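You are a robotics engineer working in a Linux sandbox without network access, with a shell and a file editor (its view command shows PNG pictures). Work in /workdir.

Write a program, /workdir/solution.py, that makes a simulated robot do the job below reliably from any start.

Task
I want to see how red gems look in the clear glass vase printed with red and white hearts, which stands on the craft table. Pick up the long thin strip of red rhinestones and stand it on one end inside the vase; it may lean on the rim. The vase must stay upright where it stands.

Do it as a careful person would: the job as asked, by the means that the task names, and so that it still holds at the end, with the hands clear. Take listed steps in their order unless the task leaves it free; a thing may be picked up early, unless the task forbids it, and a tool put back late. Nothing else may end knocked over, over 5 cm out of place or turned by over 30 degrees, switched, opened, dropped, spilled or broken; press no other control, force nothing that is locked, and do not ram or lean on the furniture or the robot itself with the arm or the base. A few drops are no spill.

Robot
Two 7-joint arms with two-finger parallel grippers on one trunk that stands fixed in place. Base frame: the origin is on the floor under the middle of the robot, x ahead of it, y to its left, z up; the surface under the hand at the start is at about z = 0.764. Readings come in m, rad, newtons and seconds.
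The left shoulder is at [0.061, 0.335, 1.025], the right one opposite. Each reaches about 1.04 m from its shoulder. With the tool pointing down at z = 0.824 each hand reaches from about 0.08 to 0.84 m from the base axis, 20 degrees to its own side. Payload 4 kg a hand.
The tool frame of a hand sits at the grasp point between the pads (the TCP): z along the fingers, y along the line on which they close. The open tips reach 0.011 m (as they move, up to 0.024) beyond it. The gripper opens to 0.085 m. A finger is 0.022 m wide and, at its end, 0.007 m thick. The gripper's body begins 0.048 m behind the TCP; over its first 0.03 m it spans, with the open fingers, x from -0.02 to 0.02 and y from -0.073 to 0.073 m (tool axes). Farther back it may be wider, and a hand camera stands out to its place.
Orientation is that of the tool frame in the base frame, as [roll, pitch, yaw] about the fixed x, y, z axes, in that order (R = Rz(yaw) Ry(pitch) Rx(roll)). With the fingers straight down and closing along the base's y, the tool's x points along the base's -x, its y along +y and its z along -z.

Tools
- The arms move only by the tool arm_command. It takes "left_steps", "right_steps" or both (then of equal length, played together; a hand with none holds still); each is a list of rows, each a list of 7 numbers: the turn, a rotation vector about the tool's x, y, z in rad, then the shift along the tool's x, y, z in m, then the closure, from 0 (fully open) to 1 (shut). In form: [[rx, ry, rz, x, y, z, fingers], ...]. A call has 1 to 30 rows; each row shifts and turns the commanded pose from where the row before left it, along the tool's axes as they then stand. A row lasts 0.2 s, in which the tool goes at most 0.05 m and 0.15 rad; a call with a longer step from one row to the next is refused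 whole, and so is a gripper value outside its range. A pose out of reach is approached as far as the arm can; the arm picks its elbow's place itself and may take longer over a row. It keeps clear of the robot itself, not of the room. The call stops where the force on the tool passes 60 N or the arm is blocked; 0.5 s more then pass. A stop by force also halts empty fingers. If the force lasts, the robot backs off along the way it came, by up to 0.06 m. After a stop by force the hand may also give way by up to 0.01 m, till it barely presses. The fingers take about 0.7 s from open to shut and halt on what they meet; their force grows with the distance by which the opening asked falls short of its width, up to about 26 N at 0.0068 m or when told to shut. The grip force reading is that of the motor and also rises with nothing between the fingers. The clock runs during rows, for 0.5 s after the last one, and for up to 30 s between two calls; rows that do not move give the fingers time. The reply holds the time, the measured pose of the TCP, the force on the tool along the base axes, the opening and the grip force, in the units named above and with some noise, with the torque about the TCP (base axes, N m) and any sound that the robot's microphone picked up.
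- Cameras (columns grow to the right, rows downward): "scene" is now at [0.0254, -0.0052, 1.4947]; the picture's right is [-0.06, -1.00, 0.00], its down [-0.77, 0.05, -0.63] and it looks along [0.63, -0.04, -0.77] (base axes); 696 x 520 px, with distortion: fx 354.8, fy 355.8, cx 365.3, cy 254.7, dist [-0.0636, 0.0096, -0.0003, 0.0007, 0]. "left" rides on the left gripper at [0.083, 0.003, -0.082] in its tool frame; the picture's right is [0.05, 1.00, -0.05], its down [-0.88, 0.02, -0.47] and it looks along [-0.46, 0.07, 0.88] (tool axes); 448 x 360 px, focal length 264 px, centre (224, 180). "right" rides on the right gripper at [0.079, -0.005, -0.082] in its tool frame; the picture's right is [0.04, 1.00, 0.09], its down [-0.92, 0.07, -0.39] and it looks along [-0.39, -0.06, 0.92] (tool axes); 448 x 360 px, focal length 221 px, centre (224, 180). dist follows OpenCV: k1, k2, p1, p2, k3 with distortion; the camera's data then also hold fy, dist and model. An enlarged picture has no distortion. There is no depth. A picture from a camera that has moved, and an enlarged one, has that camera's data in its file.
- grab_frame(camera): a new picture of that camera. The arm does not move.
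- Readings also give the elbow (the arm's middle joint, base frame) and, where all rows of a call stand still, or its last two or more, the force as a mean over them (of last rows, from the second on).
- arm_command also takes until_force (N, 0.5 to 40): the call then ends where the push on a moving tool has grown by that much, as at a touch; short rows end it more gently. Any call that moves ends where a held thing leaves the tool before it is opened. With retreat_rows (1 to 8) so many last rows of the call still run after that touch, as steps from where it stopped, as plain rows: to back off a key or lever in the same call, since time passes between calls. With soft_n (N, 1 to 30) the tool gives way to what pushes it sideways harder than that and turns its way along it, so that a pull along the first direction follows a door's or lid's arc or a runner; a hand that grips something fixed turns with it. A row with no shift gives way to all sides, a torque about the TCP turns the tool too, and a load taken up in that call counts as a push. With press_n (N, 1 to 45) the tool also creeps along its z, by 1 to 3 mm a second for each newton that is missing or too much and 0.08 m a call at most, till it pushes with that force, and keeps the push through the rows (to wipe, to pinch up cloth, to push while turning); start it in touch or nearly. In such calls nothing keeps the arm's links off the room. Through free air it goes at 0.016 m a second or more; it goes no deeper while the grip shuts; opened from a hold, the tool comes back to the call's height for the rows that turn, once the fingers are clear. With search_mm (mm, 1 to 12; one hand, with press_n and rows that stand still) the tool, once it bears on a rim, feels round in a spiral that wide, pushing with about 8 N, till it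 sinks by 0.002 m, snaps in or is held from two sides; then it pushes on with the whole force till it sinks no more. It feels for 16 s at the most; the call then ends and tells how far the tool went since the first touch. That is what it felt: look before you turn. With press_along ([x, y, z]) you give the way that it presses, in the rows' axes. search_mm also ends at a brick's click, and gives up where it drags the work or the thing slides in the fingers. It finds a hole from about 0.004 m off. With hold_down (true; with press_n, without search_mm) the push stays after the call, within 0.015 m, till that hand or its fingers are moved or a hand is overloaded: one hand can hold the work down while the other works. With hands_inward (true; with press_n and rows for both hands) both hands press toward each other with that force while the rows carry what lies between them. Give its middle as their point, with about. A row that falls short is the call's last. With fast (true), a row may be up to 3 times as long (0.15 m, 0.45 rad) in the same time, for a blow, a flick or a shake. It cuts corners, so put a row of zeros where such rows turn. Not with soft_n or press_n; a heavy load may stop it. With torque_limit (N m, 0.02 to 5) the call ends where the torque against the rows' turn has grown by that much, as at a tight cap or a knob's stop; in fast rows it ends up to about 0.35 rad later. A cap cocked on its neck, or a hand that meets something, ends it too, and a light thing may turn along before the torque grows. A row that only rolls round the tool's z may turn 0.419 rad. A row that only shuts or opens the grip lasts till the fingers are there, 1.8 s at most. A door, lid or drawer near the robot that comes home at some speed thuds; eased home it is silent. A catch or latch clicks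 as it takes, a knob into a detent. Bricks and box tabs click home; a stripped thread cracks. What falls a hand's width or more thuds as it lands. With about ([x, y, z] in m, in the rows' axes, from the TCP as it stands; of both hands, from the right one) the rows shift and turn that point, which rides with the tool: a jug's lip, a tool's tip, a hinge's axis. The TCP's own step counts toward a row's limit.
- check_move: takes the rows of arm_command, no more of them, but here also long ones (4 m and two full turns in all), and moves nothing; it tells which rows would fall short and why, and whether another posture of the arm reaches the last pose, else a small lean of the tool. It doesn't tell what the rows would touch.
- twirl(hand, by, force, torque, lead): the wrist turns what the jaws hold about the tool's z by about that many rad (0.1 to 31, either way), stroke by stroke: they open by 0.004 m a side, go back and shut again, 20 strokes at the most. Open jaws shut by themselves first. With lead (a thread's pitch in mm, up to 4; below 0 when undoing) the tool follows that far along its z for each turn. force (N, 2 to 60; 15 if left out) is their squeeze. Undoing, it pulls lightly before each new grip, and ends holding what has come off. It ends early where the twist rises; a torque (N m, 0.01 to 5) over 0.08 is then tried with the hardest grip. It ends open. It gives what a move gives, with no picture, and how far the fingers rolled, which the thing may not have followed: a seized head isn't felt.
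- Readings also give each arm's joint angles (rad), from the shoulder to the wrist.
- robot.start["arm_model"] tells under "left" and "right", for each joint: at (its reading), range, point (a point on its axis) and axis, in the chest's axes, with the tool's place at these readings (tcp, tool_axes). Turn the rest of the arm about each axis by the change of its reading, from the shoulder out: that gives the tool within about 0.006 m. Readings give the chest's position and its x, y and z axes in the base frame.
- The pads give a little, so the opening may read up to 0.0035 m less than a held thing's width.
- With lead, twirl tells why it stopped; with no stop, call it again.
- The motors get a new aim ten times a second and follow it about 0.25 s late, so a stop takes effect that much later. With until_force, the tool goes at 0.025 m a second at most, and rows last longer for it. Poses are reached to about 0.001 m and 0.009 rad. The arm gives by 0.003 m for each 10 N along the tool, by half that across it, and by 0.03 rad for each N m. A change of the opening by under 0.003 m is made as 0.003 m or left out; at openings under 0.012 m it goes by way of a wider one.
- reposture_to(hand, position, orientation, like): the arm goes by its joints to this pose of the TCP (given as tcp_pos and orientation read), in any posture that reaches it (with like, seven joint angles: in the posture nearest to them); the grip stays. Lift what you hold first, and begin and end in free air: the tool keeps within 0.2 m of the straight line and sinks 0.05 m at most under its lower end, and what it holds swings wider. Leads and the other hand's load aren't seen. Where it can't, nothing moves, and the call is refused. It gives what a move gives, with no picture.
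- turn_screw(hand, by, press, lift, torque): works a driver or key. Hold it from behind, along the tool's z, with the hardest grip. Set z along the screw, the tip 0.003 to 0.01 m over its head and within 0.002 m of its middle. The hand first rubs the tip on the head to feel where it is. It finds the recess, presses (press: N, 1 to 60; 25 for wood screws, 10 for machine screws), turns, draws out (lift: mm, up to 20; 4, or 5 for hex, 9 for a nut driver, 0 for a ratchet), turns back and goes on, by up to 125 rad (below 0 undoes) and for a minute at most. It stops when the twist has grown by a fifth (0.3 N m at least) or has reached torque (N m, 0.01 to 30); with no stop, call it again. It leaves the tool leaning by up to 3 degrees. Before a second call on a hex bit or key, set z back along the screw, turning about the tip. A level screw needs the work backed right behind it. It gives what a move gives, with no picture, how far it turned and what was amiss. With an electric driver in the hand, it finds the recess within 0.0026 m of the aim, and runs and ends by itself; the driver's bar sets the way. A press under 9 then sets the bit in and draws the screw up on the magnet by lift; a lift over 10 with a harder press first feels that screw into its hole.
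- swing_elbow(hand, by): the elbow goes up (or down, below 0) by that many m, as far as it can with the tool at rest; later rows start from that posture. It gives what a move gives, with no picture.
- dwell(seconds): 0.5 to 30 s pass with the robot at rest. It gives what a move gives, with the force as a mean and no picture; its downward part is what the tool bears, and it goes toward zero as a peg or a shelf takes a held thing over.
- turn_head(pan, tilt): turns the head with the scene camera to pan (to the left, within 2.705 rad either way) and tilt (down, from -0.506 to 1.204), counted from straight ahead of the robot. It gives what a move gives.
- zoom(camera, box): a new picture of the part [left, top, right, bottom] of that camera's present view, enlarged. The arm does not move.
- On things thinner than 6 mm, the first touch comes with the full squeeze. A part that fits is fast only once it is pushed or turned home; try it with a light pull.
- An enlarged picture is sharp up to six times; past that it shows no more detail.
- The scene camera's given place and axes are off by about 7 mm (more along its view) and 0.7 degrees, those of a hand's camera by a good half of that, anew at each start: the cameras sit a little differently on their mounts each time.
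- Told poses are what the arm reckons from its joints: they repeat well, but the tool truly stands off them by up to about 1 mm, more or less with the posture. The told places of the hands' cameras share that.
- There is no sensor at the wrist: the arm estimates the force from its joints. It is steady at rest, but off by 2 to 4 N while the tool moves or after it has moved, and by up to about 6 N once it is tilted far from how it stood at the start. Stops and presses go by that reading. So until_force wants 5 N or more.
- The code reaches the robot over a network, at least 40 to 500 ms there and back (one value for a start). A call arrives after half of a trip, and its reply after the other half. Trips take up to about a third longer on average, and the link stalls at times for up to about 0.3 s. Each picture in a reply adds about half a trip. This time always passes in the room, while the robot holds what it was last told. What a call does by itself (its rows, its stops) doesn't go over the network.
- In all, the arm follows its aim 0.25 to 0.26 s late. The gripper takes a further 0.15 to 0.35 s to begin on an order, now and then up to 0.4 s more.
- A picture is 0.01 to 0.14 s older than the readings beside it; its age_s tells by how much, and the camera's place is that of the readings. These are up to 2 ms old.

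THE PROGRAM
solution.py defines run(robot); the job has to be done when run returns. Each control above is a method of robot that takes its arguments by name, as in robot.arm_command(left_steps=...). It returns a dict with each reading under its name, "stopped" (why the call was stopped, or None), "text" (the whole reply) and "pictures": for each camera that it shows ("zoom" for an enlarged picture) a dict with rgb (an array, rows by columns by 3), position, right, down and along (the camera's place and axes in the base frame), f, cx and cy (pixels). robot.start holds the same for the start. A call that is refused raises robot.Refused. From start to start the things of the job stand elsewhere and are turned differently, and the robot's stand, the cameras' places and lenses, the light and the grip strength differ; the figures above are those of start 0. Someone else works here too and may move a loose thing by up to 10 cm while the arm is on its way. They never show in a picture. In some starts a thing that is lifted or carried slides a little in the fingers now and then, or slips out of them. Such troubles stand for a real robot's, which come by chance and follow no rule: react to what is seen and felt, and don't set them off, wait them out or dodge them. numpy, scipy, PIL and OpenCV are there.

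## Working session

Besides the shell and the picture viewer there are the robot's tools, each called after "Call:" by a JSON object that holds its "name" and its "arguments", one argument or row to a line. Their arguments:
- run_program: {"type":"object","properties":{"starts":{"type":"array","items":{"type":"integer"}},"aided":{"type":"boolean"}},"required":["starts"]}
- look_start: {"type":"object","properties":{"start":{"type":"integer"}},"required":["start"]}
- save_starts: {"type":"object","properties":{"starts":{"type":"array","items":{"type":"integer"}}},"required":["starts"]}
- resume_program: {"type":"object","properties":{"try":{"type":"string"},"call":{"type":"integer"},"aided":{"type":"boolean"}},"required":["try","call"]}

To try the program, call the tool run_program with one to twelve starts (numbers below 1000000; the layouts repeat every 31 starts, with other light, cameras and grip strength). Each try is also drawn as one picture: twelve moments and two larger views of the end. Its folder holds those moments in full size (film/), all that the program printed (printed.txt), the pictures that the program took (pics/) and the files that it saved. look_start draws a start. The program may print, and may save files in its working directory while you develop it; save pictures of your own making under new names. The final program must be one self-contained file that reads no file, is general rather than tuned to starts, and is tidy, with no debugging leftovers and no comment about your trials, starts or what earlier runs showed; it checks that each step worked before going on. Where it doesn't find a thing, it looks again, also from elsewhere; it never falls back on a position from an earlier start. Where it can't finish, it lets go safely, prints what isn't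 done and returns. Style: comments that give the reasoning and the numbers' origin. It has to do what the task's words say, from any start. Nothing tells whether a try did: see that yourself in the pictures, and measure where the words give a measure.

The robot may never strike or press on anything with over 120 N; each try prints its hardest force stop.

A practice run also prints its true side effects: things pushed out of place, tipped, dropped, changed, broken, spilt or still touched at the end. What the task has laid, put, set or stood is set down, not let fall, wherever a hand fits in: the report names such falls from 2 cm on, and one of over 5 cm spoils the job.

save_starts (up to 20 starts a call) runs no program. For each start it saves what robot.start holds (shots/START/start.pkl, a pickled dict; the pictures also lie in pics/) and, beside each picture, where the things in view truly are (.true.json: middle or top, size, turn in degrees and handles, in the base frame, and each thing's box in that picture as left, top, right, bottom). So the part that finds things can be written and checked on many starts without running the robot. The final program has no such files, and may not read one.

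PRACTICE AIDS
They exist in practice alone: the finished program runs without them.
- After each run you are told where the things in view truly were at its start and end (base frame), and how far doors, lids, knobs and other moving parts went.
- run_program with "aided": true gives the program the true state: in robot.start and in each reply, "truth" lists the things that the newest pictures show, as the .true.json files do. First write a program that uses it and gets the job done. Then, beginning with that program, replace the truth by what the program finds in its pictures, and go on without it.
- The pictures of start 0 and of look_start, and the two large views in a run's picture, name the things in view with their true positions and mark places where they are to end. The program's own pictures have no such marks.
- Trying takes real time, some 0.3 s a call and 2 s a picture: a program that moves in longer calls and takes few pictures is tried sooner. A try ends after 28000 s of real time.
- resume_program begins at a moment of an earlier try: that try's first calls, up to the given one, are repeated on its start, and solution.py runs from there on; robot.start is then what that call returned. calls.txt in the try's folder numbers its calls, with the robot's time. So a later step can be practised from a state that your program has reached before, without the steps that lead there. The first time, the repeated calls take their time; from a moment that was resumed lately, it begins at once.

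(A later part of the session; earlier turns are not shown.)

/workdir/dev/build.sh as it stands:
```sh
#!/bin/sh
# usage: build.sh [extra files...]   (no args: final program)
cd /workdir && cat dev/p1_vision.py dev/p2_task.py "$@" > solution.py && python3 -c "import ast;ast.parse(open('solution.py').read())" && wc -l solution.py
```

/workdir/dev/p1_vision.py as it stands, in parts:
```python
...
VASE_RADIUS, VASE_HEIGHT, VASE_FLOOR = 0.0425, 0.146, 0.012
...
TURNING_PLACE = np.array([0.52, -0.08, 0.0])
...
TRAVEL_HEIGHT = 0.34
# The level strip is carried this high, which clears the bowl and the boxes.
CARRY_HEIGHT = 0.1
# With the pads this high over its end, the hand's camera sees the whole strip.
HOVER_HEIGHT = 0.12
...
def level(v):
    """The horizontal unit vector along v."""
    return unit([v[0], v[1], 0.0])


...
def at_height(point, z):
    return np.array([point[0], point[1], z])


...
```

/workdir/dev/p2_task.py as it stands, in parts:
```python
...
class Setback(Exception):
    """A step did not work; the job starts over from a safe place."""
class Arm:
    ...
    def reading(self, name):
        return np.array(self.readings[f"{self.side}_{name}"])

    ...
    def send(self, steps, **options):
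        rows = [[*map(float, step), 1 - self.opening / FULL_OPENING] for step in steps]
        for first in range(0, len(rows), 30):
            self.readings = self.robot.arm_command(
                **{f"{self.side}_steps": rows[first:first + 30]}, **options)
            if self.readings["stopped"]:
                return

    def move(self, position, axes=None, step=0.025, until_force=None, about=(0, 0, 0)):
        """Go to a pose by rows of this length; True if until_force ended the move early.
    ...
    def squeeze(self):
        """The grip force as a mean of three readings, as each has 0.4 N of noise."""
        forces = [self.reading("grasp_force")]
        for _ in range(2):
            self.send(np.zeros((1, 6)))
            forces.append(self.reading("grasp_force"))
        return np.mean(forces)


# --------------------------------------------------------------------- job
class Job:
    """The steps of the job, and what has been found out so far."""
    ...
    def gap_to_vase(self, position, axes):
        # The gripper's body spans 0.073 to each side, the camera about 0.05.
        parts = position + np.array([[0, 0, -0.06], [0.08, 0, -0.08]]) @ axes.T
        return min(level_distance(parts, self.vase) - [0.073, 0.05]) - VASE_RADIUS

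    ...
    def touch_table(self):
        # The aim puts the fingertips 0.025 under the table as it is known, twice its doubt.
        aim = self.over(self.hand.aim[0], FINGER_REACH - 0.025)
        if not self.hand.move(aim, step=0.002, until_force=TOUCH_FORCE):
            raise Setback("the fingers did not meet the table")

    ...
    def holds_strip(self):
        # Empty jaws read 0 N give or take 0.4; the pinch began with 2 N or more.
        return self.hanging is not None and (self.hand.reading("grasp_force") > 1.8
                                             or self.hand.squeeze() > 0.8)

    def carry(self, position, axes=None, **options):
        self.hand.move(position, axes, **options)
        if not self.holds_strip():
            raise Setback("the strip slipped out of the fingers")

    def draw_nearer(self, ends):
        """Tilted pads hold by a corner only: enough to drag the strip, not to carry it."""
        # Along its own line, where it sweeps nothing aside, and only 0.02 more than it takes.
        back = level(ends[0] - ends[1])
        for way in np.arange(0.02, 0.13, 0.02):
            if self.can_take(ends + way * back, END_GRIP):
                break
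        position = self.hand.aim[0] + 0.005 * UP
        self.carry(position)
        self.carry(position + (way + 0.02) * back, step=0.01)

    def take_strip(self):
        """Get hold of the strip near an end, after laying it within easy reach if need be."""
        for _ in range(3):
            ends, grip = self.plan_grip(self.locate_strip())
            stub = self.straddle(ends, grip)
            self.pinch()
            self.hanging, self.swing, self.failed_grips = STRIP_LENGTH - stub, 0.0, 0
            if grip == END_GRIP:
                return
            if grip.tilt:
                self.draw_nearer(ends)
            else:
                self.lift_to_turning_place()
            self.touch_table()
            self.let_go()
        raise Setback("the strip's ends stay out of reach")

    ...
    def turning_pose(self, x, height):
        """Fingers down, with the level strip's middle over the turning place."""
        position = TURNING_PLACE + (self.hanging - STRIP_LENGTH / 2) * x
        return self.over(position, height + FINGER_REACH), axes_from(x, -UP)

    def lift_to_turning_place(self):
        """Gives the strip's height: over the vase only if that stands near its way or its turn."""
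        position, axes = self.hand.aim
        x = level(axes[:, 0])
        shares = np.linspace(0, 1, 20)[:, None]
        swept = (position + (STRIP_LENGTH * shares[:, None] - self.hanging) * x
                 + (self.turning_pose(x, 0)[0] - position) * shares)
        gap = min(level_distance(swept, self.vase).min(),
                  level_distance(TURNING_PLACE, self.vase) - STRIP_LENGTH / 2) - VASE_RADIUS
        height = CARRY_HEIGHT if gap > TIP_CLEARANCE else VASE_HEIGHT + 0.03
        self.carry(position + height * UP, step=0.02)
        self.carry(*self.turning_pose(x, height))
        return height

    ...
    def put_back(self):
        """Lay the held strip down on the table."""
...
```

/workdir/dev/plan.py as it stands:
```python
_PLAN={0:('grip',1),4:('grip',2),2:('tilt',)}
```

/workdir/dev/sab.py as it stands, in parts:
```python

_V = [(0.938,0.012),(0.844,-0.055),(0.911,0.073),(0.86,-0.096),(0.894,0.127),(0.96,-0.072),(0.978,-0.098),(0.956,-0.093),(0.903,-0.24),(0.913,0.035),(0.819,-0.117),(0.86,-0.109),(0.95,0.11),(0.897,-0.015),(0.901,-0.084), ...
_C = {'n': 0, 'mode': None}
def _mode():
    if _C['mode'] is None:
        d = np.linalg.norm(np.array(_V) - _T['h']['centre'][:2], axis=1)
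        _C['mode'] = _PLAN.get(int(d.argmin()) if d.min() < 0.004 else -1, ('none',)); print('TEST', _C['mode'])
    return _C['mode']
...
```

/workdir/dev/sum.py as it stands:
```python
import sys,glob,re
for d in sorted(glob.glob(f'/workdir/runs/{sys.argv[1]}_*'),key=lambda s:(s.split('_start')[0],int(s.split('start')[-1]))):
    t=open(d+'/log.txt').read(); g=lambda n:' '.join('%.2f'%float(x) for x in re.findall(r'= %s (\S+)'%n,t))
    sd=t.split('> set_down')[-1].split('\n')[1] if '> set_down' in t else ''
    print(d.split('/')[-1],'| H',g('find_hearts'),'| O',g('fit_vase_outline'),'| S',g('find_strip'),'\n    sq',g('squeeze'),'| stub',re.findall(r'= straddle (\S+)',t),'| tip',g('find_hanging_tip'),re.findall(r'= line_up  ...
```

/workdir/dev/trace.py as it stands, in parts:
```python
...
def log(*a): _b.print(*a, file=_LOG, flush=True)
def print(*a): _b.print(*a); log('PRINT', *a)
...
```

```bash
cd /workdir && python3 dev/sum.py 020; dev/lg 020_start58 190 | head -130
```

```text
020_start0 | H 1.00 0.95 0.95 0.97 | O 0.57 0.65 0.63 0.63 0.62 | S 0.21 0.24 0.22 0.16 0.22 0.23 0.14 0.09 
    sq 0.30 3.90 0.30 11.07 0.07 3.13 | stub ['0.0997', '0.0305'] | tip 0.12 ['0.2300'] | stand 1.00 | floorstop ["TEST ('grip', 1)"]
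020_start2 | H 1.00 0.90 0.91 0.90 | O 0.43 0.47 0.47 0.47 0.44 | S 0.16 0.18 0.24 0.17 0.14 0.24 0.25 0.15 0.13 
    sq 3.57 3.23 | stub ['0.0288', '0.0300'] | tip 0.13 ['0.2380'] | stand 1.00 | floorstop ["TEST ('tilt',)"]
020_start4 | H 1.00 0.92 0.91 0.94 | O 0.56 0.58 0.53 0.60 0.56 | S 0.24 0.23 0.18 0.12 0.21 0.21 0.10 0.07 
    sq 5.40 1.60 1.33 93.00 0.33 0.43 0.03 0.53 12.23 6.33 | stub ['0.1295', '0.0290'] | tip 0.11 ['0.2320'] | stand 1.00 | floorstop ["TEST ('grip', 2)"]
020_start27 | H 0.28 0.98 0.79 0.76 0.83 | O 0.59 0.57 0.57 0.54 0.50 | S 0.18 0.25 0.15 0.13 
    sq 1.43 4.80 | stub ['0.0282'] | tip 0.16 ['0.2280'] | stand 0.88 | floorstop ["TEST ('none',)"]
020_start58 | H 0.47 0.98 0.98 0.98 0.98 0.98 | O 0.65 0.65 0.65 0.62 0.61 0.57 | S 0.23 0.24 0.16 0.12 0.22 0.24 0.15 0.11 
    sq 0.70 0.77 15.57 5.17 0.87 0.47 0.77 0.10 0.07 0.97 20.57 0.70 7.80 | stub ['0.0303', '0.0322'] | tip 0.16 ['0.2340'] | stand 0.94 | floorstop ["TEST ('none',)", 'Setback: the strip slipped out of the fingers.']
020_start59 | H 0.99 0.92 0.99 0.99 | O 0.51 0.56 0.57 0.53 0.52 | S 0.22 0.23 0.11 0.05 
    sq 1.87 1.97 1.40 1.37 1.43 21.77 18.63 0.10 0.47 6.47 | stub ['0.0310'] | tip 0.14 ['0.2282'] | stand 1.00 | floorstop ["TEST ('none',)"]
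> let_go
> strip_stands
> locate_vase
    zoom scene ([0.624, -0.115, 0.762], 2.0, [0.761, 0.763]) ([0.602, -0.229, 0.834], 96.0, [0.761, 0.906])
  = find_hearts 0.4729 [ 1.155 -0.31   0.764]
    zoom scene ([0.624, -0.115, 0.762], 2.0, [0.761, 0.763]) ([0.602, -0.229, 0.834], 96.0, [0.761, 0.906])
  = find_hearts 0.9815 [ 0.59  -0.23   0.764]
PRINT TEST ('none',)
> watch_vase
> post_watcher
    grab_frame left ([0.624, -0.115, 0.762], 2.0, [0.761, 0.763]) ([0.602, -0.229, 0.834], 96.0, [0.761, 0.906])
    rep l 5.9 [0.4198, 0.168, 1.1796] F [0.2, -0.1, -0.8] w 0.0851 0.1 
    zoom left ([0.624, -0.115, 0.762], 2.0, [0.761, 0.763]) ([0.602, -0.229, 0.834], 96.0, [0.761, 0.906])
  = find_hearts 0.9826 [ 0.595 -0.22   0.764]
  = fit_vase_outline 0.6542 [ 0.5965 -0.226   0.764 ]
  = watch_vase <pic>
  = locate_vase <pic>
  = strip_stands False
> locate_strip
    grab_frame right ([0.624, -0.115, 0.762], 2.0, [0.761, 0.763]) ([0.602, -0.229, 0.834], 96.0, [0.761, 0.906])
  = find_strip 0.2251 [[ 0.4894 -0.1182  0.7655] [ 0.7493 -0.1114  0.7655]]
  = locate_strip [[ 0.4894 -0.1182  0.7655] [ 0.7493 -0.1114  0.7655]]
> plan_grip
  = plan_grip [[ 0.4894 -0.1182  0.7655] [ 0.7493 -0.1114  0.7655]] 0.0300 0.0000
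> straddle
    rep r 23.4 [0.4675, -0.1427, 1.104] F [-0.2, -0.1, 0.2] w 0.0851 0.1 
    arm r 25.2 [0.5201, -0.1175, 0.9061] F [-0.1, 0.7, 0.6] w 0.0851 0.1 
> look_again
    grab_frame right ([0.624, -0.115, 0.762], 2.0, [0.761, 0.763]) ([0.602, -0.229, 0.834], 96.0, [0.761, 0.906])
  = find_strip 0.2410 [[ 0.4924 -0.1161  0.7655] [ 0.7463 -0.1095  0.7655]]
  = look_again [[ 0.4924 -0.1161  0.7655] [ 0.7463 -0.1095  0.7655]]
> offset_from_pinch
  = offset_from_pinch 0.0024 0.0020
    arm r 27.9 [0.52, -0.1176, 0.9066] F [-0.3, 0.5, -0.2] w 0.0319 0.1 
    arm r 32.1 [0.5223, -0.115, 0.8165] F [0.5, 0.9, 0.5] w 0.0319 0.0 
> look_closely
    grab_frame right ([0.624, -0.115, 0.762], 2.0, [0.761, 0.763]) ([0.602, -0.229, 0.834], 96.0, [0.761, 0.906])
  = find_strip 0.1574 [[ 0.4918 -0.1151  0.7655] [ 0.6628 -0.1107  0.7655]]
  = look_closely [[ 0.4918 -0.1151  0.7655] [ 0.6628 -0.1107  0.7655]]
> offset_from_pinch
  = offset_from_pinch -0.0004 0.0006
> touch_table
    arm r 36.6 [0.5227, -0.1149, 0.7846] F [-1.0, -0.2, 1.5] w 0.0319 0.1 stopped in row 19 (right hand): the force on the tool changed by as much as was asked; the commanded pose now lies o
> look_closely
    grab_frame right ([0.624, -0.115, 0.762], 2.0, [0.761, 0.763]) ([0.602, -0.229, 0.834], 96.0, [0.761, 0.906])
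  = find_strip 0.1212 [[ 0.4924 -0.1156  0.7621] [ 0.6403 -0.1104  0.7621]]
  = look_closely [[ 0.4924 -0.1156  0.7621] [ 0.6403 -0.1104  0.7621]]
> offset_from_pinch
  = offset_from_pinch -0.0003 0.0004
  = straddle 0.0303
> pinch
    arm r 39.0 [0.523, -0.115, 0.7852] F [0.5, 0.6, 2.4] w 0.0084 1.0 
    arm r 39.8 [0.5229, -0.115, 0.7852] F [0.7, 0.7, 2.5] w 0.0084 0.6 
    arm r 40.5 [0.5229, -0.115, 0.7852] F [0.9, 0.6, 2.4] w 0.0084 0.5 
  = squeeze 0.7000
    arm r 42.3 [0.5228, -0.1138, 0.7856] F [0.2, 1.9, 1.2] w 0.0131 0.0 
    arm r 44.3 [0.5226, -0.1155, 0.7853] F [-0.3, 0.7, 2.1] w 0.0084 1.2 
    arm r 45.1 [0.5226, -0.1155, 0.7853] F [-0.2, 0.9, 2.2] w 0.0084 0.5 
    arm r 45.9 [0.5226, -0.1155, 0.7853] F [-0.2, 0.8, 2.2] w 0.0084 0.6 
  = squeeze 0.7667
    arm r 47.6 [0.5225, -0.1154, 0.7853] F [-0.2, 1.3, 2.3] w 0.0123 0.0 
    arm r 49.9 [0.5222, -0.1153, 0.7853] F [0.2, -0.7, 3.1] w 0.008 15.5 
    arm r 50.6 [0.5222, -0.1152, 0.7853] F [0.1, -0.8, 3.1] w 0.008 15.7 
    arm r 51.4 [0.5222, -0.1152, 0.7853] F [0.2, -0.7, 3.0] w 0.008 15.5 
  = squeeze 15.5667
    arm r 53.4 [0.5222, -0.1157, 0.7853] F [0.3, -0.2, 2.0] w 0.0127 0.1 
    arm r 56.0 [0.5223, -0.1156, 0.7853] F [-0.1, 0.4, 3.6] w 0.008 14.3 
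    arm r 57.6 [0.5223, -0.1144, 0.7853] F [-0.5, 1.1, 3.3] w 0.008 0.3 
    arm r 58.4 [0.5223, -0.1144, 0.7853] F [-0.4, 1.1, 3.3] w 0.008 0.9 
  = squeeze 5.1667
> swing_round
> lift_to_turning_place
    arm r 60.8 [0.522, -0.1155, 0.9615] F [-0.8, 1.1, -2.1] w 0.008 1.2 
    arm r 61.5 [0.5224, -0.1151, 0.9607] F [-0.6, 0.9, -1.6] w 0.008 1.0 
    arm r 62.3 [0.5224, -0.1151, 0.9607] F [-0.5, 0.8, -1.7] w 0.008 0.4 
  = squeeze 0.8667
    arm r 63.9 [0.4201, -0.0829, 0.9606] F [-0.7, 0.3, 0.0] w 0.008 0.4 
    arm r 64.7 [0.4204, -0.083, 0.9604] F [-0.2, -0.1, -0.1] w 0.008 0.1 
    arm r 65.4 [0.4204, -0.083, 0.9603] F [-0.2, -0.1, -0.3] w 0.008 0.9 
  = squeeze 0.4667
PRINT Setback: the strip slipped out of the fingers.
    arm r 66.2 [0.4204, -0.083, 0.9604] F [-0.2, -0.1, -0.3] w 0.008 0.6 
    arm r 67.0 [0.4204, -0.083, 0.9604] F [-0.2, -0.1, -0.4] w 0.008 0.8 
  = squeeze 0.7667
> let_go
    arm r 69.0 [0.4204, -0.083, 0.9604] F [0.0, -0.1, -0.2] w 0.03 0.1  heard: thud
    arm r 69.7 [0.4204, -0.083, 0.9604] F [0.0, -0.3, -0.1] w 0.03 0.0 
    arm r 71.2 [0.4285, -0.0768, 1.1012] F [0.0, 0.5, 0.0] w 0.03 0.0 
    arm r 73.6 [0.4285, -0.0768, 1.1011] F [0.2, 0.7, 0.0] w 0.0847 0.1 
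> strip_stands
> locate_vase
> watch_vase
    zoom left ([0.522, -0.08, 0.762], 2.0, [0.761, 0.764]) ([0.602, -0.229, 0.834], 96.0, [0.761, 0.906])
  = find_hearts 0.9848 [ 0.5915 -0.221   0.7606]
  = fit_vase_outline 0.6514 [ 0.599  -0.23    0.7606]
  = watch_vase <pic>
  = locate_vase <pic>
  = strip_stands False
> locate_strip
    grab_frame right ([0.522, -0.08, 0.762], 2.0, [0.761, 0.764]) ([0.602, -0.229, 0.834], 96.0, [0.761, 0.906])
  = find_strip 0.2216 [[ 0.3924 -0.0787  0.7621] [ 0.6523 -0.0719  0.7621]]
  = locate_strip [[ 0.3924 -0.0787  0.7621] [ 0.6523 -0.0719  0.7621]]
> plan_grip
  = plan_grip [[ 0.3924 -0.0787  0.7621] [ 0.6523 -0.0719  0.7621]] 0.0300 0.0000
> straddle
    rep r 75.9 [0.4279, -0.0747, 1.1006] F [-1.4, 0.1, -0.8] w 0.0847 0.0 
    arm r 77.5 [0.4219, -0.0778, 0.9025] F [-0.1, 0.1, -0.3] w 0.0847 0.0 
> look_again
    grab_frame right ([0.522, -0.08, 0.762], 2.0, [0.761, 0.764]) ([0.602, -0.229, 0.834], 96.0, [0.761, 0.906])
  = find_strip 0.2442 [[ 0.3914 -0.0808  0.7621] [ 0.6493 -0.074   0.7621]]
  = look_again [[ 0.3914 -0.0808  0.7621] [ 0.6493 -0.074   0.7621]]
> offset_from_pinch
  = offset_from_pinch -0.0005 -0.0022
    arm r 80.2 [0.422, -0.0777, 0.9032] F [-0.1, 0.7, -1.0] w 0.0319 0.0 
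    arm r 84.3 [0.4213, -0.0802, 0.8126] F [-0.1, 0.0, -0.7] w 0.0319 0.0 
> look_closely
    grab_frame right ([0.522, -0.08, 0.762], 2.0, [0.761, 0.764]) ([0.602, -0.229, 0.834], 96.0, [0.761, 0.906])
  = find_strip 0.1491 [[ 0.3899 -0.0808  0.7621] [ 0.5618 -0.0763  0.7621]]
  = look_closely [[ 0.3899 -0.0808  0.7621] [ 0.5618 -0.0763  0.7621]]
> offset_from_pinch
  = offset_from_pinch -0.0014 0.0002
> touch_table
    arm r 88.4 [0.4216, -0.0801, 0.7844] F [-1.1, 0.7, 1.6] w 0.0319 0.0 stopped in row 16 (right hand): the force on the tool changed by as much as was asked; the commanded pose now lies on
> look_closely
    grab_frame right ([0.522, -0.08, 0.762], 2.0, [0.761, 0.764]) ([0.602, -0.229, 0.834], 96.0, [0.761, 0.906])
  = find_strip 0.1096 [[ 0.3895 -0.0831  0.7619] [ 0.5403 -0.0752  0.7619]]
  = look_closely [[ 0.3895 -0.0831  0.7619] [ 0.5403 -0.0752  0.7619]]
> offset_from_pinch
  = offset_from_pinch -0.0022 -0.0014
  = straddle 0.0322
```

View /workdir/runs/020_start58/film.png

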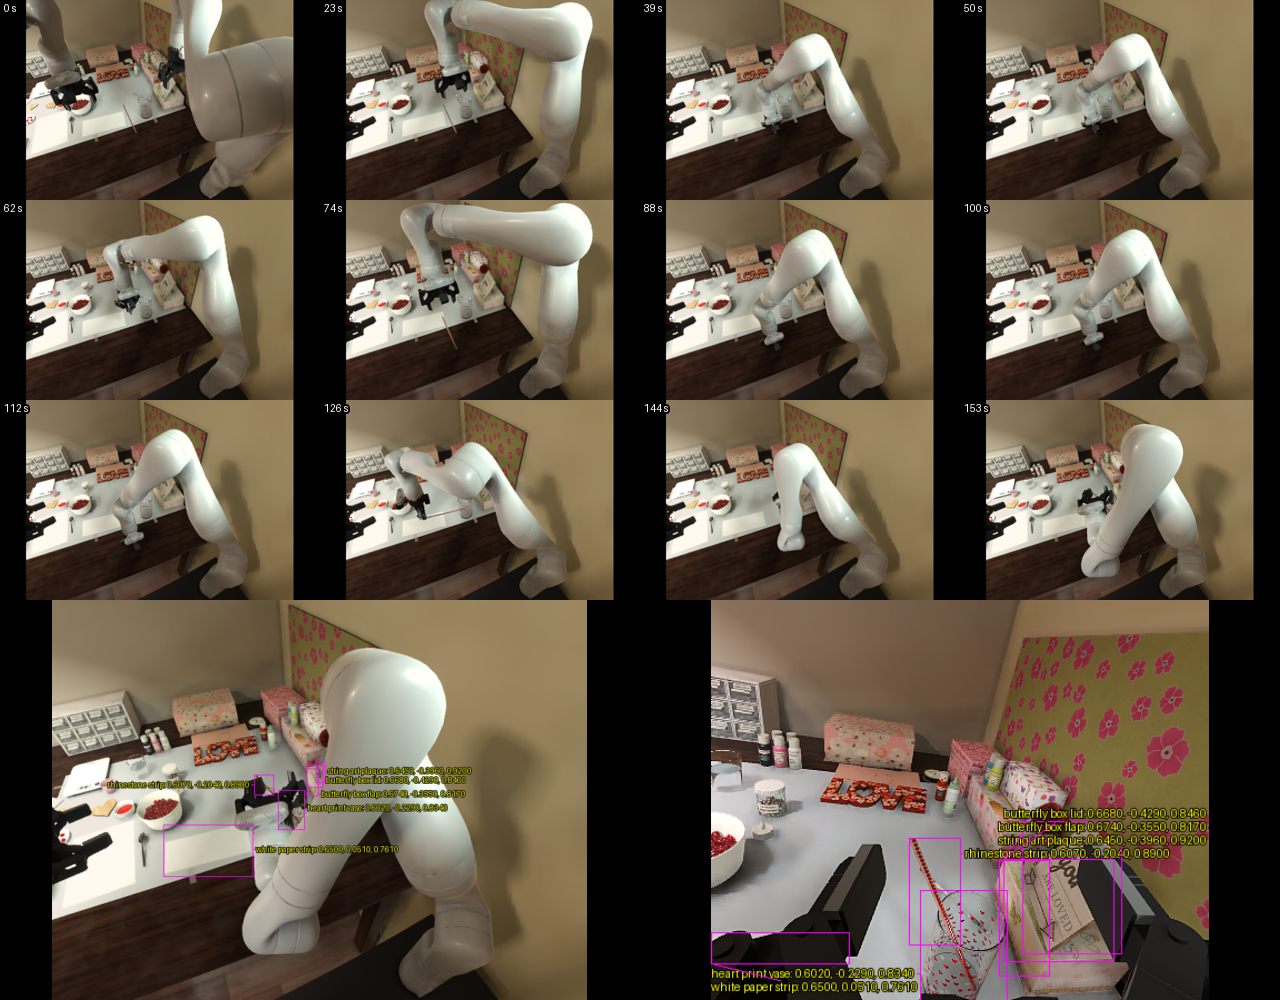

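```bash
cd /workdir && python3 - <<'E'
import glob,re
n=0
for f in sorted(glob.glob('runs/*/log.txt')):
    L=open(f).read().split('\n')
    for i,l in enumerate(L):
        if l.startswith('  = squeeze'):
            rows=[]
            for m in L[max(0,i-5):i]:
                r=re.match(r'\s+arm r (\S+) (\[.*?\]) F (\[.*?\]) w (\S+) (\S+)',m)
                if r: rows.append((float(r[1]),float(r[4]),float(r[5])))
            if len(rows)<3: continue
            n+=1
            fs=[r[2] for r in rows[-3:]]; dt=[round(b[0]-a[0],1) for a,b in zip(rows,rows[1:])]
            if max(fs)-min(fs)>2.5 or max(dt[-2:])>1.25: print(f,rows[-4:],dt)
print(n)
E
grep -l "thud" runs/*/log.txt | tr '\n' ' '; dev/lg 020_start4 | grep -n -B8 -A6 "squeeze 93"
```

```text
runs/011_start35/log.txt [(44.0, 0.0079, 15.9), (45.4, 0.0079, 13.5), (46.8, 0.0079, 4.3)] [1.4, 1.4]
runs/012_start71/log.txt [(137.7, 0.0127, 0.1), (140.5, 0.0081, 28.6), (142.4, 0.012, 0.1), (144.3, 0.0081, 28.3)] [2.8, 1.9, 1.9]
runs/013_start70/log.txt [(29.0, 0.008, 8.8), (30.6, 0.008, 2.4), (31.4, 0.008, 2.7)] [1.6, 0.8]
runs/013_start76/log.txt [(69.4, 0.0127, 0.1), (71.7, 0.0081, 5.2), (72.8, 0.0081, 5.6), (74.1, 0.0081, 5.3)] [2.3, 1.1, 1.3]
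runs/014_start70/log.txt [(60.1, 0.0123, 0.1), (62.6, 0.008, 10.7), (63.9, 0.008, 8.2), (65.2, 0.008, 11.6)] [2.5, 1.3, 1.3]
runs/015_start98/log.txt [(33.7, 0.0129, 0.0), (36.1, 0.0081, 10.9), (37.4, 0.0081, 11.9), (38.6, 0.0081, 11.3)] [2.4, 1.3, 1.2]
runs/015_start98/log.txt [(40.4, 0.0132, 0.1), (42.6, 0.0081, 10.8), (43.9, 0.0081, 11.6), (45.5, 0.0081, 12.4)] [2.2, 1.3, 1.6]
runs/015_start98/log.txt [(57.6, 0.0132, 0.1), (60.0, 0.0108, 0.1), (61.3, 0.0081, 11.7), (62.9, 0.0081, 11.6)] [2.4, 1.3, 1.6]
runs/015_start98/log.txt [(182.4, 0.0129, 0.0), (184.8, 0.0081, 10.2), (186.1, 0.0081, 10.3), (187.5, 0.0081, 10.7)] [2.4, 1.3, 1.4]
runs/015_start98/log.txt [(189.4, 0.0132, 0.1), (191.9, 0.0081, 12.6), (193.3, 0.0081, 12.6), (194.6, 0.0081, 12.5)] [2.5, 1.4, 1.3]
runs/015_start98/log.txt [(239.6, 0.0129, 0.1), (242.2, 0.0081, 22.8), (243.2, 0.0081, 4.1), (244.0, 0.0081, 4.6)] [2.6, 1.0, 0.8]
runs/019_start58/log.txt [(73.6, 0.0131, 0.1), (76.2, 0.0112, 0.1), (77.4, 0.008, 2.5), (78.2, 0.008, 3.0)] [2.6, 1.2, 0.8]
runs/019_start58/log.txt [(80.2, 0.0127, 0.1), (82.7, 0.0104, 0.0), (84.0, 0.008, 3.3), (84.7, 0.008, 3.8)] [2.5, 1.3, 0.7]
runs/020_start0/log.txt [(87.7, 0.0128, 0.1), (89.8, 0.0112, 0.1), (91.5, 0.008, 7.3), (93.5, 0.008, 25.8)] [2.1, 1.7, 2.0]
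runs/020_start58/log.txt [(53.4, 0.0127, 0.1), (56.0, 0.008, 14.3), (57.6, 0.008, 0.3), (58.4, 0.008, 0.9)] [2.6, 1.6, 0.8]
290
runs/012_start62/log.txt runs/012_start66/log.txt runs/012_start67/log.txt runs/012_start68/log.txt runs/013_start62/log.txt runs/013_start64/log.txt runs/013_start70/log.txt runs/013_start73/log.txt runs/014_start102/log.txt runs/014_start70/log.txt runs/014_start93/log.txt runs/014_start96/log.txt runs/014_start97/log.txt runs/015_start105/log.txt runs/015_start98/log.txt runs/020_start58/log.txt 104-    arm r 100.4 [0.4295, -0.1307, 0.7848] F [1.4, 1.3, 5.6] w 0.0082 1.1 
105-    arm r 101.3 [0.4295, -0.1307, 0.7848] F [1.4, 1.3, 5.6] w 0.0082 0.9 
106-    arm r 102.2 [0.4295, -0.1307, 0.7848] F [1.4, 1.3, 5.7] w 0.0082 2.0 
107-  = squeeze 1.3333
108-    arm r 104.1 [0.4297, -0.1311, 0.7848] F [1.9, 0.5, 5.6] w 0.0129 0.0 
109-    arm r 106.2 [0.4295, -0.1312, 0.7848] F [1.3, 0.2, 6.9] w 0.0082 93.3 
110-    arm r 107.1 [0.4295, -0.1312, 0.7848] F [1.2, 0.4, 5.3] w 0.0082 92.6 
111-    arm r 108.0 [0.4295, -0.1312, 0.7848] F [1.2, -0.1, 8.3] w 0.0082 93.1 
112:  = squeeze 93.0000
113-    arm r 110.3 [0.4293, -0.1313, 0.7848] F [1.9, 0.9, 2.4] w 0.0129 0.0 
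114-    arm r 112.4 [0.4293, -0.1313, 0.7848] F [1.8, 1.0, 2.3] w 0.0082 0.3 
115-    arm r 113.3 [0.4293, -0.1313, 0.7848] F [1.8, 1.2, 2.3] w 0.0082 0.5 
116-    arm r 114.2 [0.4293, -0.1313, 0.7848] F [1.9, 1.0, 2.2] w 0.0082 0.2 
117-  = squeeze 0.3333
118-    arm r 116.3 [0.4293, -0.1313, 0.7849] F [1.9, 1.1, 2.3] w 0.0129 0.0 
```

```bash
cd /workdir && python3 - <<'E'
p='dev/p2_task.py'
s=open(p).read()
def rep(a,b):
    global s
    assert s.count(a)==1,a
    s=s.replace(a,b)
rep('''        """The grip force as a mean of three readings, as each has 0.4 N of noise."""
        forces = [self.reading("grasp_force")]
        for _ in range(2):
            self.send(np.zeros((1, 6)))
            forces.append(self.reading("grasp_force"))
        return np.mean(forces)
''','''        """The grip force as a mean of three readings, as each has 0.4 N of noise."""
        forces = [self.reading("grasp_force")]
        # Readings over 2 N apart show that the jaws haven't settled yet.
        while len(forces) < 3 or (np.ptp(forces[-3:]) > 2 and len(forces) < 8):
            self.send(np.zeros((1, 6)))
            forces.append(self.reading("grasp_force"))
        return np.mean(forces[-3:])
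''')
rep('''        if not self.holds_strip():
            raise Setback("the strip slipped out of the fingers")
''','''        if not self.holds_strip():
            # A strip that falls out ends the move, so this one may still be held, if barely.
            self.put_back()
            raise Setback("the pinch on the strip has gone slack")
''')
rep('''                self.lift_to_turning_place()
            self.touch_table()
''','''                self.lift_to_turning_place()
            self.put_back()
''')
rep('''            self.carry(position)
            self.carry(at_height(TURNING_PLACE + 0.15 * level(axes[:, 2]), position[2]))
            self.carry(*self.turning_pose(level(axes[:, 2]), CARRY_HEIGHT), step=0.02)
        self.touch_table()
''','''            self.hand.move(position)
            self.hand.move(at_height(TURNING_PLACE + 0.15 * level(axes[:, 2]), position[2]))
            position, axes = self.turning_pose(level(axes[:, 2]), OVER_VASE_HEIGHT)
            self.hand.move(position, axes, step=0.02)
        # The hand comes down at least 0.02 from the vase.
        lacking = max(0.02 - self.gap_to_vase(position, axes), 0)
        self.hand.move(position + lacking * level(position - self.vase))
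        self.touch_table()
''')
rep("else VASE_HEIGHT + 0.03\n","else OVER_VASE_HEIGHT\n")
open(p,'w').write(s)
p='dev/p1_vision.py'
s=open(p).read()
rep('''# The level strip is carried this high, which clears the bowl and the boxes.
CARRY_HEIGHT = 0.1
''','''# The level strip is carried high enough to clear the bowl and the boxes, or also the vase.
CARRY_HEIGHT, OVER_VASE_HEIGHT = 0.1, VASE_HEIGHT + 0.03
''')
open(p,'w').write(s)

p='dev/sab.py'
s=open(p).read()
s+='''_holds = Job.holds_strip
def _h(self):
    if _mode()[0] == 'slack' and _C['n'] == _mode()[1]: return False
    return _holds(self)
Job.holds_strip = _h
'''
s=s.replace("(0.976,-0.071)]","(0.976,-0.071)]+[(9,9)]*11+[(0.602,-0.229),(0.757,-0.218)]")
s=s.replace("    if _C['mode'] is None:\n","    if 'h' not in _T: return ('none',)\n    if _C['mode'] is None:\n")
open(p,'w').write(s)
E
echo "_PLAN={27:('slack',3),1:('slack',1),3:('slack',8),28:('slack',5),2:('tilt',),7:('drop',2)}" > dev/plan.py
dev/build.sh dev/trace.py dev/sab.py dev/plan.py; cat runs/*/log.txt | grep -o " w 0.00[0-9]* [0-9.]*" | awk '{print $3}' | sort -n | tail -5
```

```text
1040 solution.py
59.5
59.6
92.6
93.1
93.3
```

Call:
{"name": "run_program", "arguments": {
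  "starts": [58,32,34,90,33,38],
  "aided": true
}}

```text
start 58: the program ran to its end; ended at 143 s after 70 calls; force stops 0; side effects: none; picture: runs/021_start58/film.png
truly, at the start (base frame, m): rhinestone strip middle [0.624, -0.115, 0.762], turned 2.0 degrees; heart print vase middle [0.602, -0.229, 0.834], turned 96.0 degrees; string art plaque middle [0.645, -0.396, 0.92], turned 168.0 degrees; easel strut middle [0.637, -0.435, 0.896], turned to 45.2 degrees (shut 0.0, open 45.0); white paper strip middle [0.65, 0.051, 0.761], its own corners [[0.604, 0.195, 0.761], [0.571, -0.078, 0.761], [0.695, -0.093, 0.761], [0.728, 0.18, 0.761]], 100% lying open
truly, at the end (base frame, m): rhinestone strip middle [0.607, -0.204, 0.889], turned -104.0 degrees; heart print vase middle [0.602, -0.229, 0.834], turned 96.0 degrees; string art plaque middle [0.645, -0.396, 0.92], turned 168.0 degrees; butterfly box flap middle [0.674, -0.355, 0.817], turned to -0.0 degrees (shut 0.0, open 95.0); butterfly box lid middle [0.668, -0.429, 0.846], turned to -0.0 degrees (shut 0.0, open 115.0); white paper strip middle [0.65, 0.051, 0.761], its own corners [[0.604, 0.195, 0.761], [0.571, -0.078, 0.761], [0.695, -0.093, 0.761], [0.728, 0.18, 0.761]], 100% lying open
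truly, parts that move: easel strut turns from 0 (shut) to 45 (open) degrees: 45.2 at the start, 45.2 to 45.2 on the way, 45.2 at the end; butterfly box flap turns from 0 (shut) to 95 (open) degrees: -0 at the start, -0 to -0 on the way, -0 at the end; butterfly box lid turns from 0 (shut) to 115 (open) degrees: -0 at the start, -0 to -0 on the way, -0 at the end; bead case lid turns from 0 (shut) to 130 (open) degrees: -0 at the start, -0 to -0 on the way, -0 at the end
TEST ('slack', 3)
Setback: the pinch on the strip has gone slack.
Done: the strip stands in the vase.

start 32: the program ran to its end; ended at 136 s after 61 calls; force stops 0; side effects: none; picture: runs/021_start32/film.png
truly, at the start (base frame, m): rhinestone strip middle [0.66, -0.097, 0.77], turned 179.0 degrees; heart print vase middle [0.844, -0.055, 0.842], turned -84.0 degrees; string art plaque middle [0.739, -0.335, 0.929], turned 175.0 degrees; easel strut middle [0.736, -0.374, 0.904], turned to 45.2 degrees (shut 0.0, open 45.0)
truly, at the end (base frame, m): rhinestone strip middle [0.834, -0.03, 0.898], turned 96.0 degrees; heart print vase middle [0.844, -0.055, 0.842], turned -84.0 degrees; white paper strip middle [0.698, 0.124, 0.769], its own corners [[0.64, 0.264, 0.769], [0.631, -0.011, 0.769], [0.756, -0.015, 0.769], [0.765, 0.26, 0.769]], 100% lying open; teaspoon middle [0.726, 0.323, 0.776], turned 1.0 degrees; gem bowl middle [0.874, 0.254, 0.808], turned -71.0 degrees; string art plaque middle [0.739, -0.335, 0.929], turned 175.0 degrees; butterfly box flap middle [0.763, -0.29, 0.825], turned to -0.0 degrees (shut 0.0, open 95.0); easel strut middle [0.736, -0.374, 0.904], turned to 45.2 degrees (shut 0.0, open 45.0); butterfly box lid middle [0.766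, -0.364, 0.855], turned to -0.0 degrees (shut 0.0, open 115.0); paint brush middle [0.87, -0.225, 0.773], turned -9.0 degrees; white paper sheet middle [0.765, 0.472, 0.769], its own corners [[0.616, 0.567, 0.769], [0.636, 0.352, 0.769], [0.914, 0.377, 0.769], [0.894, 0.592, 0.769]], 100% lying open; LED tea light middle [1.011, 0.223, 0.787], turned -99.0 degrees
truly, parts that move: easel strut turns from 0 (shut) to 45 (open) degrees: 45.2 at the start, 45.2 to 45.2 on the way, 45.2 at the end; butterfly box flap turns from 0 (shut) to 95 (open) degrees: -0 at the start, -0 to -0 on the way, -0 at the end; butterfly box lid turns from 0 (shut) to 115 (open) degrees: -0 at the start, -0 to -0 on the way, -0 at the end; rose print box flap turns from 0 (shut) to 95 (open) degrees: 0 at the start, 0 to 0 on the way, 0 at the end; bead case lid turns from 0 (shut) to 130 (open) degrees: -0 at the start, -0 to -0 on the way, -0 at the end
TEST ('slack', 1)
Setback: the pinch on the strip has gone slack.
Done: the strip stands in the vase.

start 34: the program ran to its end; ended at 187 s after 70 calls; force stops 0; side effects: none; picture: runs/021_start34/film.png
truly, at the start (base frame, m): rhinestone strip middle [0.673, -0.228, 0.756], turned -1.0 degrees; heart print vase middle [0.86, -0.096, 0.827], turned -102.0 degrees; string art plaque middle [0.726, -0.468, 0.91], turned 154.0 degrees
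truly, at the end (base frame, m): rhinestone strip middle [0.85, -0.071, 0.883], turned 100.0 degrees; heart print vase middle [0.86, -0.096, 0.827], turned -102.0 degrees; white paper strip middle [0.733, -0.03, 0.755], its own corners [[0.696, 0.117, 0.755], [0.648, -0.154, 0.755], [0.771, -0.176, 0.755], [0.819, 0.095, 0.755]], 100% lying open; teaspoon middle [0.788, 0.156, 0.762], turned -18.0 degrees; white paper sheet middle [0.849, 0.305, 0.755], its own corners [[0.716, 0.42, 0.755], [0.704, 0.205, 0.755], [0.983, 0.19, 0.755], [0.994, 0.406, 0.755]], 100% lying open; gem bowl middle [0.932, 0.085, 0.794], turned -96.0 degrees; string art plaque middle [0.726, -0.468, 0.91], turned 154.0 degrees
truly, parts that move: butterfly box flap turns from 0 (shut) to 95 (open) degrees: -0 at the start, -0 to -0 on the way, -0 at the end; butterfly box lid turns from 0 (shut) to 115 (open) degrees: -0 at the start, -0 to -0 on the way, -0 at the end
TEST ('slack', 8)
Setback: the pinch on the strip has gone slack.
Done: the strip stands in the vase.

start 90: the program ran to its end; ended at 193 s after 90 calls; force stops 0; side effects: none; picture: runs/021_start90/film.png
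truly, at the start (base frame, m): rhinestone strip middle [0.586, -0.203, 0.765], turned -36.0 degrees; heart print vase middle [0.757, -0.218, 0.836], turned -174.0 degrees; string art plaque middle [0.625, -0.386, 0.924], turned 160.0 degrees; easel strut middle [0.611, -0.424, 0.899], turned to 45.2 degrees (shut 0.0, open 45.0); butterfly box lid middle [0.642, -0.422, 0.849], turned to -0.0 degrees (shut 0.0, open 115.0); butterfly box flap middle [0.659, -0.35, 0.819], turned to -0.0 degrees (shut 0.0, open 95.0); butterfly box middle [0.642, -0.42, 0.805], turned 167.0 degrees
truly, at the end (base frame, m): rhinestone strip middle [0.76, -0.193, 0.892], turned 86.0 degrees; heart print vase middle [0.758, -0.218, 0.836], turned -174.0 degrees; string art plaque middle [0.625, -0.386, 0.924], turned 160.0 degrees; easel strut middle [0.611, -0.424, 0.899], turned to 45.2 degrees (shut 0.0, open 45.0); butterfly box flap middle [0.659, -0.35, 0.819], turned to -0.0 degrees (shut 0.0, open 95.0); butterfly box lid middle [0.642, -0.422, 0.849], turned to -0.0 degrees (shut 0.0, open 115.0); paint brush middle [0.756, -0.303, 0.767], turned -5.0 degrees; white paper strip middle [0.647, 0.058, 0.764], its own corners [[0.608, 0.204, 0.764], [0.563, -0.067, 0.764], [0.686, -0.088, 0.764], [0.731, 0.183, 0.764]], 100% lying open; butterfly box middle [0.642, -0.42, 0.805], turned 167.0 degrees; round bead case middle [0.818, -0.483, 0.903], turned -95.0 degrees; teaspoon middle [0.695, 0.225, 0.77], turned -9.0 degrees; bead case lid middle [0.815, -0.506, 0.921], turned to -0.0 degrees (shut 0.0, open 130.0)
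truly, parts that move: easel strut turns from 0 (shut) to 45 (open) degrees: 45.2 at the start, 45.2 to 45.2 on the way, 45.2 at the end; butterfly box lid turns from 0 (shut) to 115 (open) degrees: -0 at the start, -0 to -0 on the way, -0 at the end; butterfly box flap turns from 0 (shut) to 95 (open) degrees: -0 at the start, -0 to -0 on the way, -0 at the end; bead case lid turns from 0 (shut) to 130 (open) degrees: -0 at the start, -0 to -0 on the way, -0 at the end; rose print box flap turns from 0 (shut) to 95 (open) degrees: 0 at the start, 0 to 0 on the way, 0 at the end; rose print box lid turns from 0 (shut) to 115 (open) degrees: -0 at the start, -0 to -0 on the way, -0 at the end
TEST ('slack', 5)
Setback: the pinch on the strip has gone slack.
Setback: the right arm stopped in row 5 (right hand): the held thing left the tool; the commanded pose is now the measured one.
Done: the strip stands in the vase.

start 33: the program ran to its end; ended at 159 s after 85 calls; force stops 0; side effects: none; picture: runs/021_start33/film.png
truly, at the start (base frame, m): rhinestone strip middle [0.785, -0.186, 0.758], turned -3.0 degrees; heart print vase middle [0.911, 0.073, 0.829], turned -83.0 degrees; string art plaque middle [0.698, -0.379, 0.914], turned 164.0 degrees; easel strut middle [0.687, -0.416, 0.89], turned to 45.2 degrees (shut 0.0, open 45.0); white paper strip middle [0.671, 0.062, 0.757], its own corners [[0.614, 0.202, 0.757], [0.603, -0.073, 0.757], [0.728, -0.078, 0.757], [0.739, 0.197, 0.757]], 100% lying open
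truly, at the end (base frame, m): rhinestone strip middle [0.9, 0.096, 0.885], turned -69.0 degrees; heart print vase middle [0.911, 0.073, 0.829], turned -83.0 degrees; teaspoon middle [0.707, 0.25, 0.764], turned 18.0 degrees; gem bowl middle [0.864, 0.21, 0.796], turned -131.0 degrees; white paper sheet middle [0.741, 0.409, 0.757], its own corners [[0.593, 0.505, 0.757], [0.611, 0.29, 0.757], [0.889, 0.313, 0.757], [0.871, 0.529, 0.757]], 100% lying open; white paper strip middle [0.671, 0.062, 0.757], its own corners [[0.614, 0.202, 0.757], [0.603, -0.073, 0.757], [0.728, -0.078, 0.757], [0.739, 0.197, 0.757]], 100% lying open; paint dish middle [0.968, 0.306, 0.77], turned -92.0 degrees; sponge middle [0.67, 0.582, 0.773]; LED tea light middle [1.014, 0.218, 0.774], turned -109.0 degrees; large wooden heart middle [0.981, 0.434, 0.759], turned -69.0 degrees; rinse cup middle [1.06, 0.348, 0.799], turned -35.0 degrees; LED tea light middle [1.017, 0.148, 0.774], turned -64.0 degrees; flat back gem middle [0.874, 0.564, 0.763], turned -45.0 degrees; flat back gem middle [0.856, 0.581, 0.763], turned 140.0 degrees; flat back gem middle [0.9, 0.573, 0.763], turned -8.0 degrees; gem tray middle [0.88, 0.589, 0.763], turned -88.0 degrees
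truly, parts that move: easel strut turns from 0 (shut) to 45 (open) degrees: 45.2 at the start, 45.2 to 45.2 on the way, 45.2 at the end; butterfly box flap turns from 0 (shut) to 95 (open) degrees: -0 at the start, -0 to -0 on the way, -0 at the end; butterfly box lid turns from 0 (shut) to 115 (open) degrees: -0 at the start, -0 to -0 on the way, -0 at the end; bead case lid turns from 0 (shut) to 130 (open) degrees: -0 at the start, -0 to -0 on the way, -0 at the end; rose print box flap turns from 0 (shut) to 95 (open) degrees: 0 at the start, 0 to 0 on the way, 0 at the end
TEST ('tilt',)
Done: the strip stands in the vase.

start 38: the program ran to its end; ended at 140 s after 70 calls; force stops 0; side effects: none; picture: runs/021_start38/film.png
truly, at the start (base frame, m): rhinestone strip middle [0.639, -0.202, 0.765], turned -13.0 degrees; heart print vase middle [0.956, -0.093, 0.837], turned 89.0 degrees; white paper strip middle [0.705, 0.028, 0.764], its own corners [[0.667, 0.174, 0.764], [0.62, -0.097, 0.764], [0.743, -0.118, 0.764], [0.79, 0.153, 0.764]], 100% lying open; string art plaque middle [0.705, -0.419, 0.925], turned 167.0 degrees
truly, at the end (base frame, m): rhinestone strip middle [0.952, -0.068, 0.893], turned -84.0 degrees; heart print vase middle [0.956, -0.093, 0.837], turned 89.0 degrees; gem bowl middle [0.911, 0.152, 0.803], turned -89.0 degrees; teaspoon middle [0.79, 0.226, 0.771], turned -4.0 degrees; white paper strip middle [0.706, 0.031, 0.764], its own corners [[0.67, 0.178, 0.764], [0.62, -0.092, 0.764], [0.742, -0.115, 0.764], [0.793, 0.155, 0.764]], 100% lying open; white paper sheet middle [0.819, 0.364, 0.764], its own corners [[0.685, 0.478, 0.764], [0.675, 0.262, 0.764], [0.953, 0.249, 0.764],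 [0.964, 0.465, 0.764]], 100% lying open; LED tea light middle [1.008, 0.059, 0.781], turned -48.0 degrees; string art plaque middle [0.705, -0.419, 0.925], turned 167.0 degrees; paint dish middle [1.054, 0.238, 0.777], turned -132.0 degrees; butterfly box flap middle [0.734, -0.379, 0.82], turned to -0.0 degrees (shut 0.0, open 95.0); LED tea light middle [1.084, 0.135, 0.781], turned -53.0 degrees; paint brush middle [0.727, -0.345, 0.768], turned -2.0 degrees
truly, parts that move: easel strut turns from 0 (shut) to 45 (open) degrees: 45.2 at the start, 45.2 to 45.2 on the way, 45.2 at the end; butterfly box flap turns from 0 (shut) to 95 (open) degrees: -0 at the start, -0 to -0 on the way, -0 at the end; butterfly box lid turns from 0 (shut) to 115 (open) degrees: -0 at the start, -0 to -0 on the way, -0 at the end; rose print box flap turns from 0 (shut) to 95 (open) degrees: 0 at the start, 0 to 0 on the way, 0 at the end
TEST ('drop', 2)
Setback: the pinch on the strip has gone slack.
Done: the strip stands in the vase.
```

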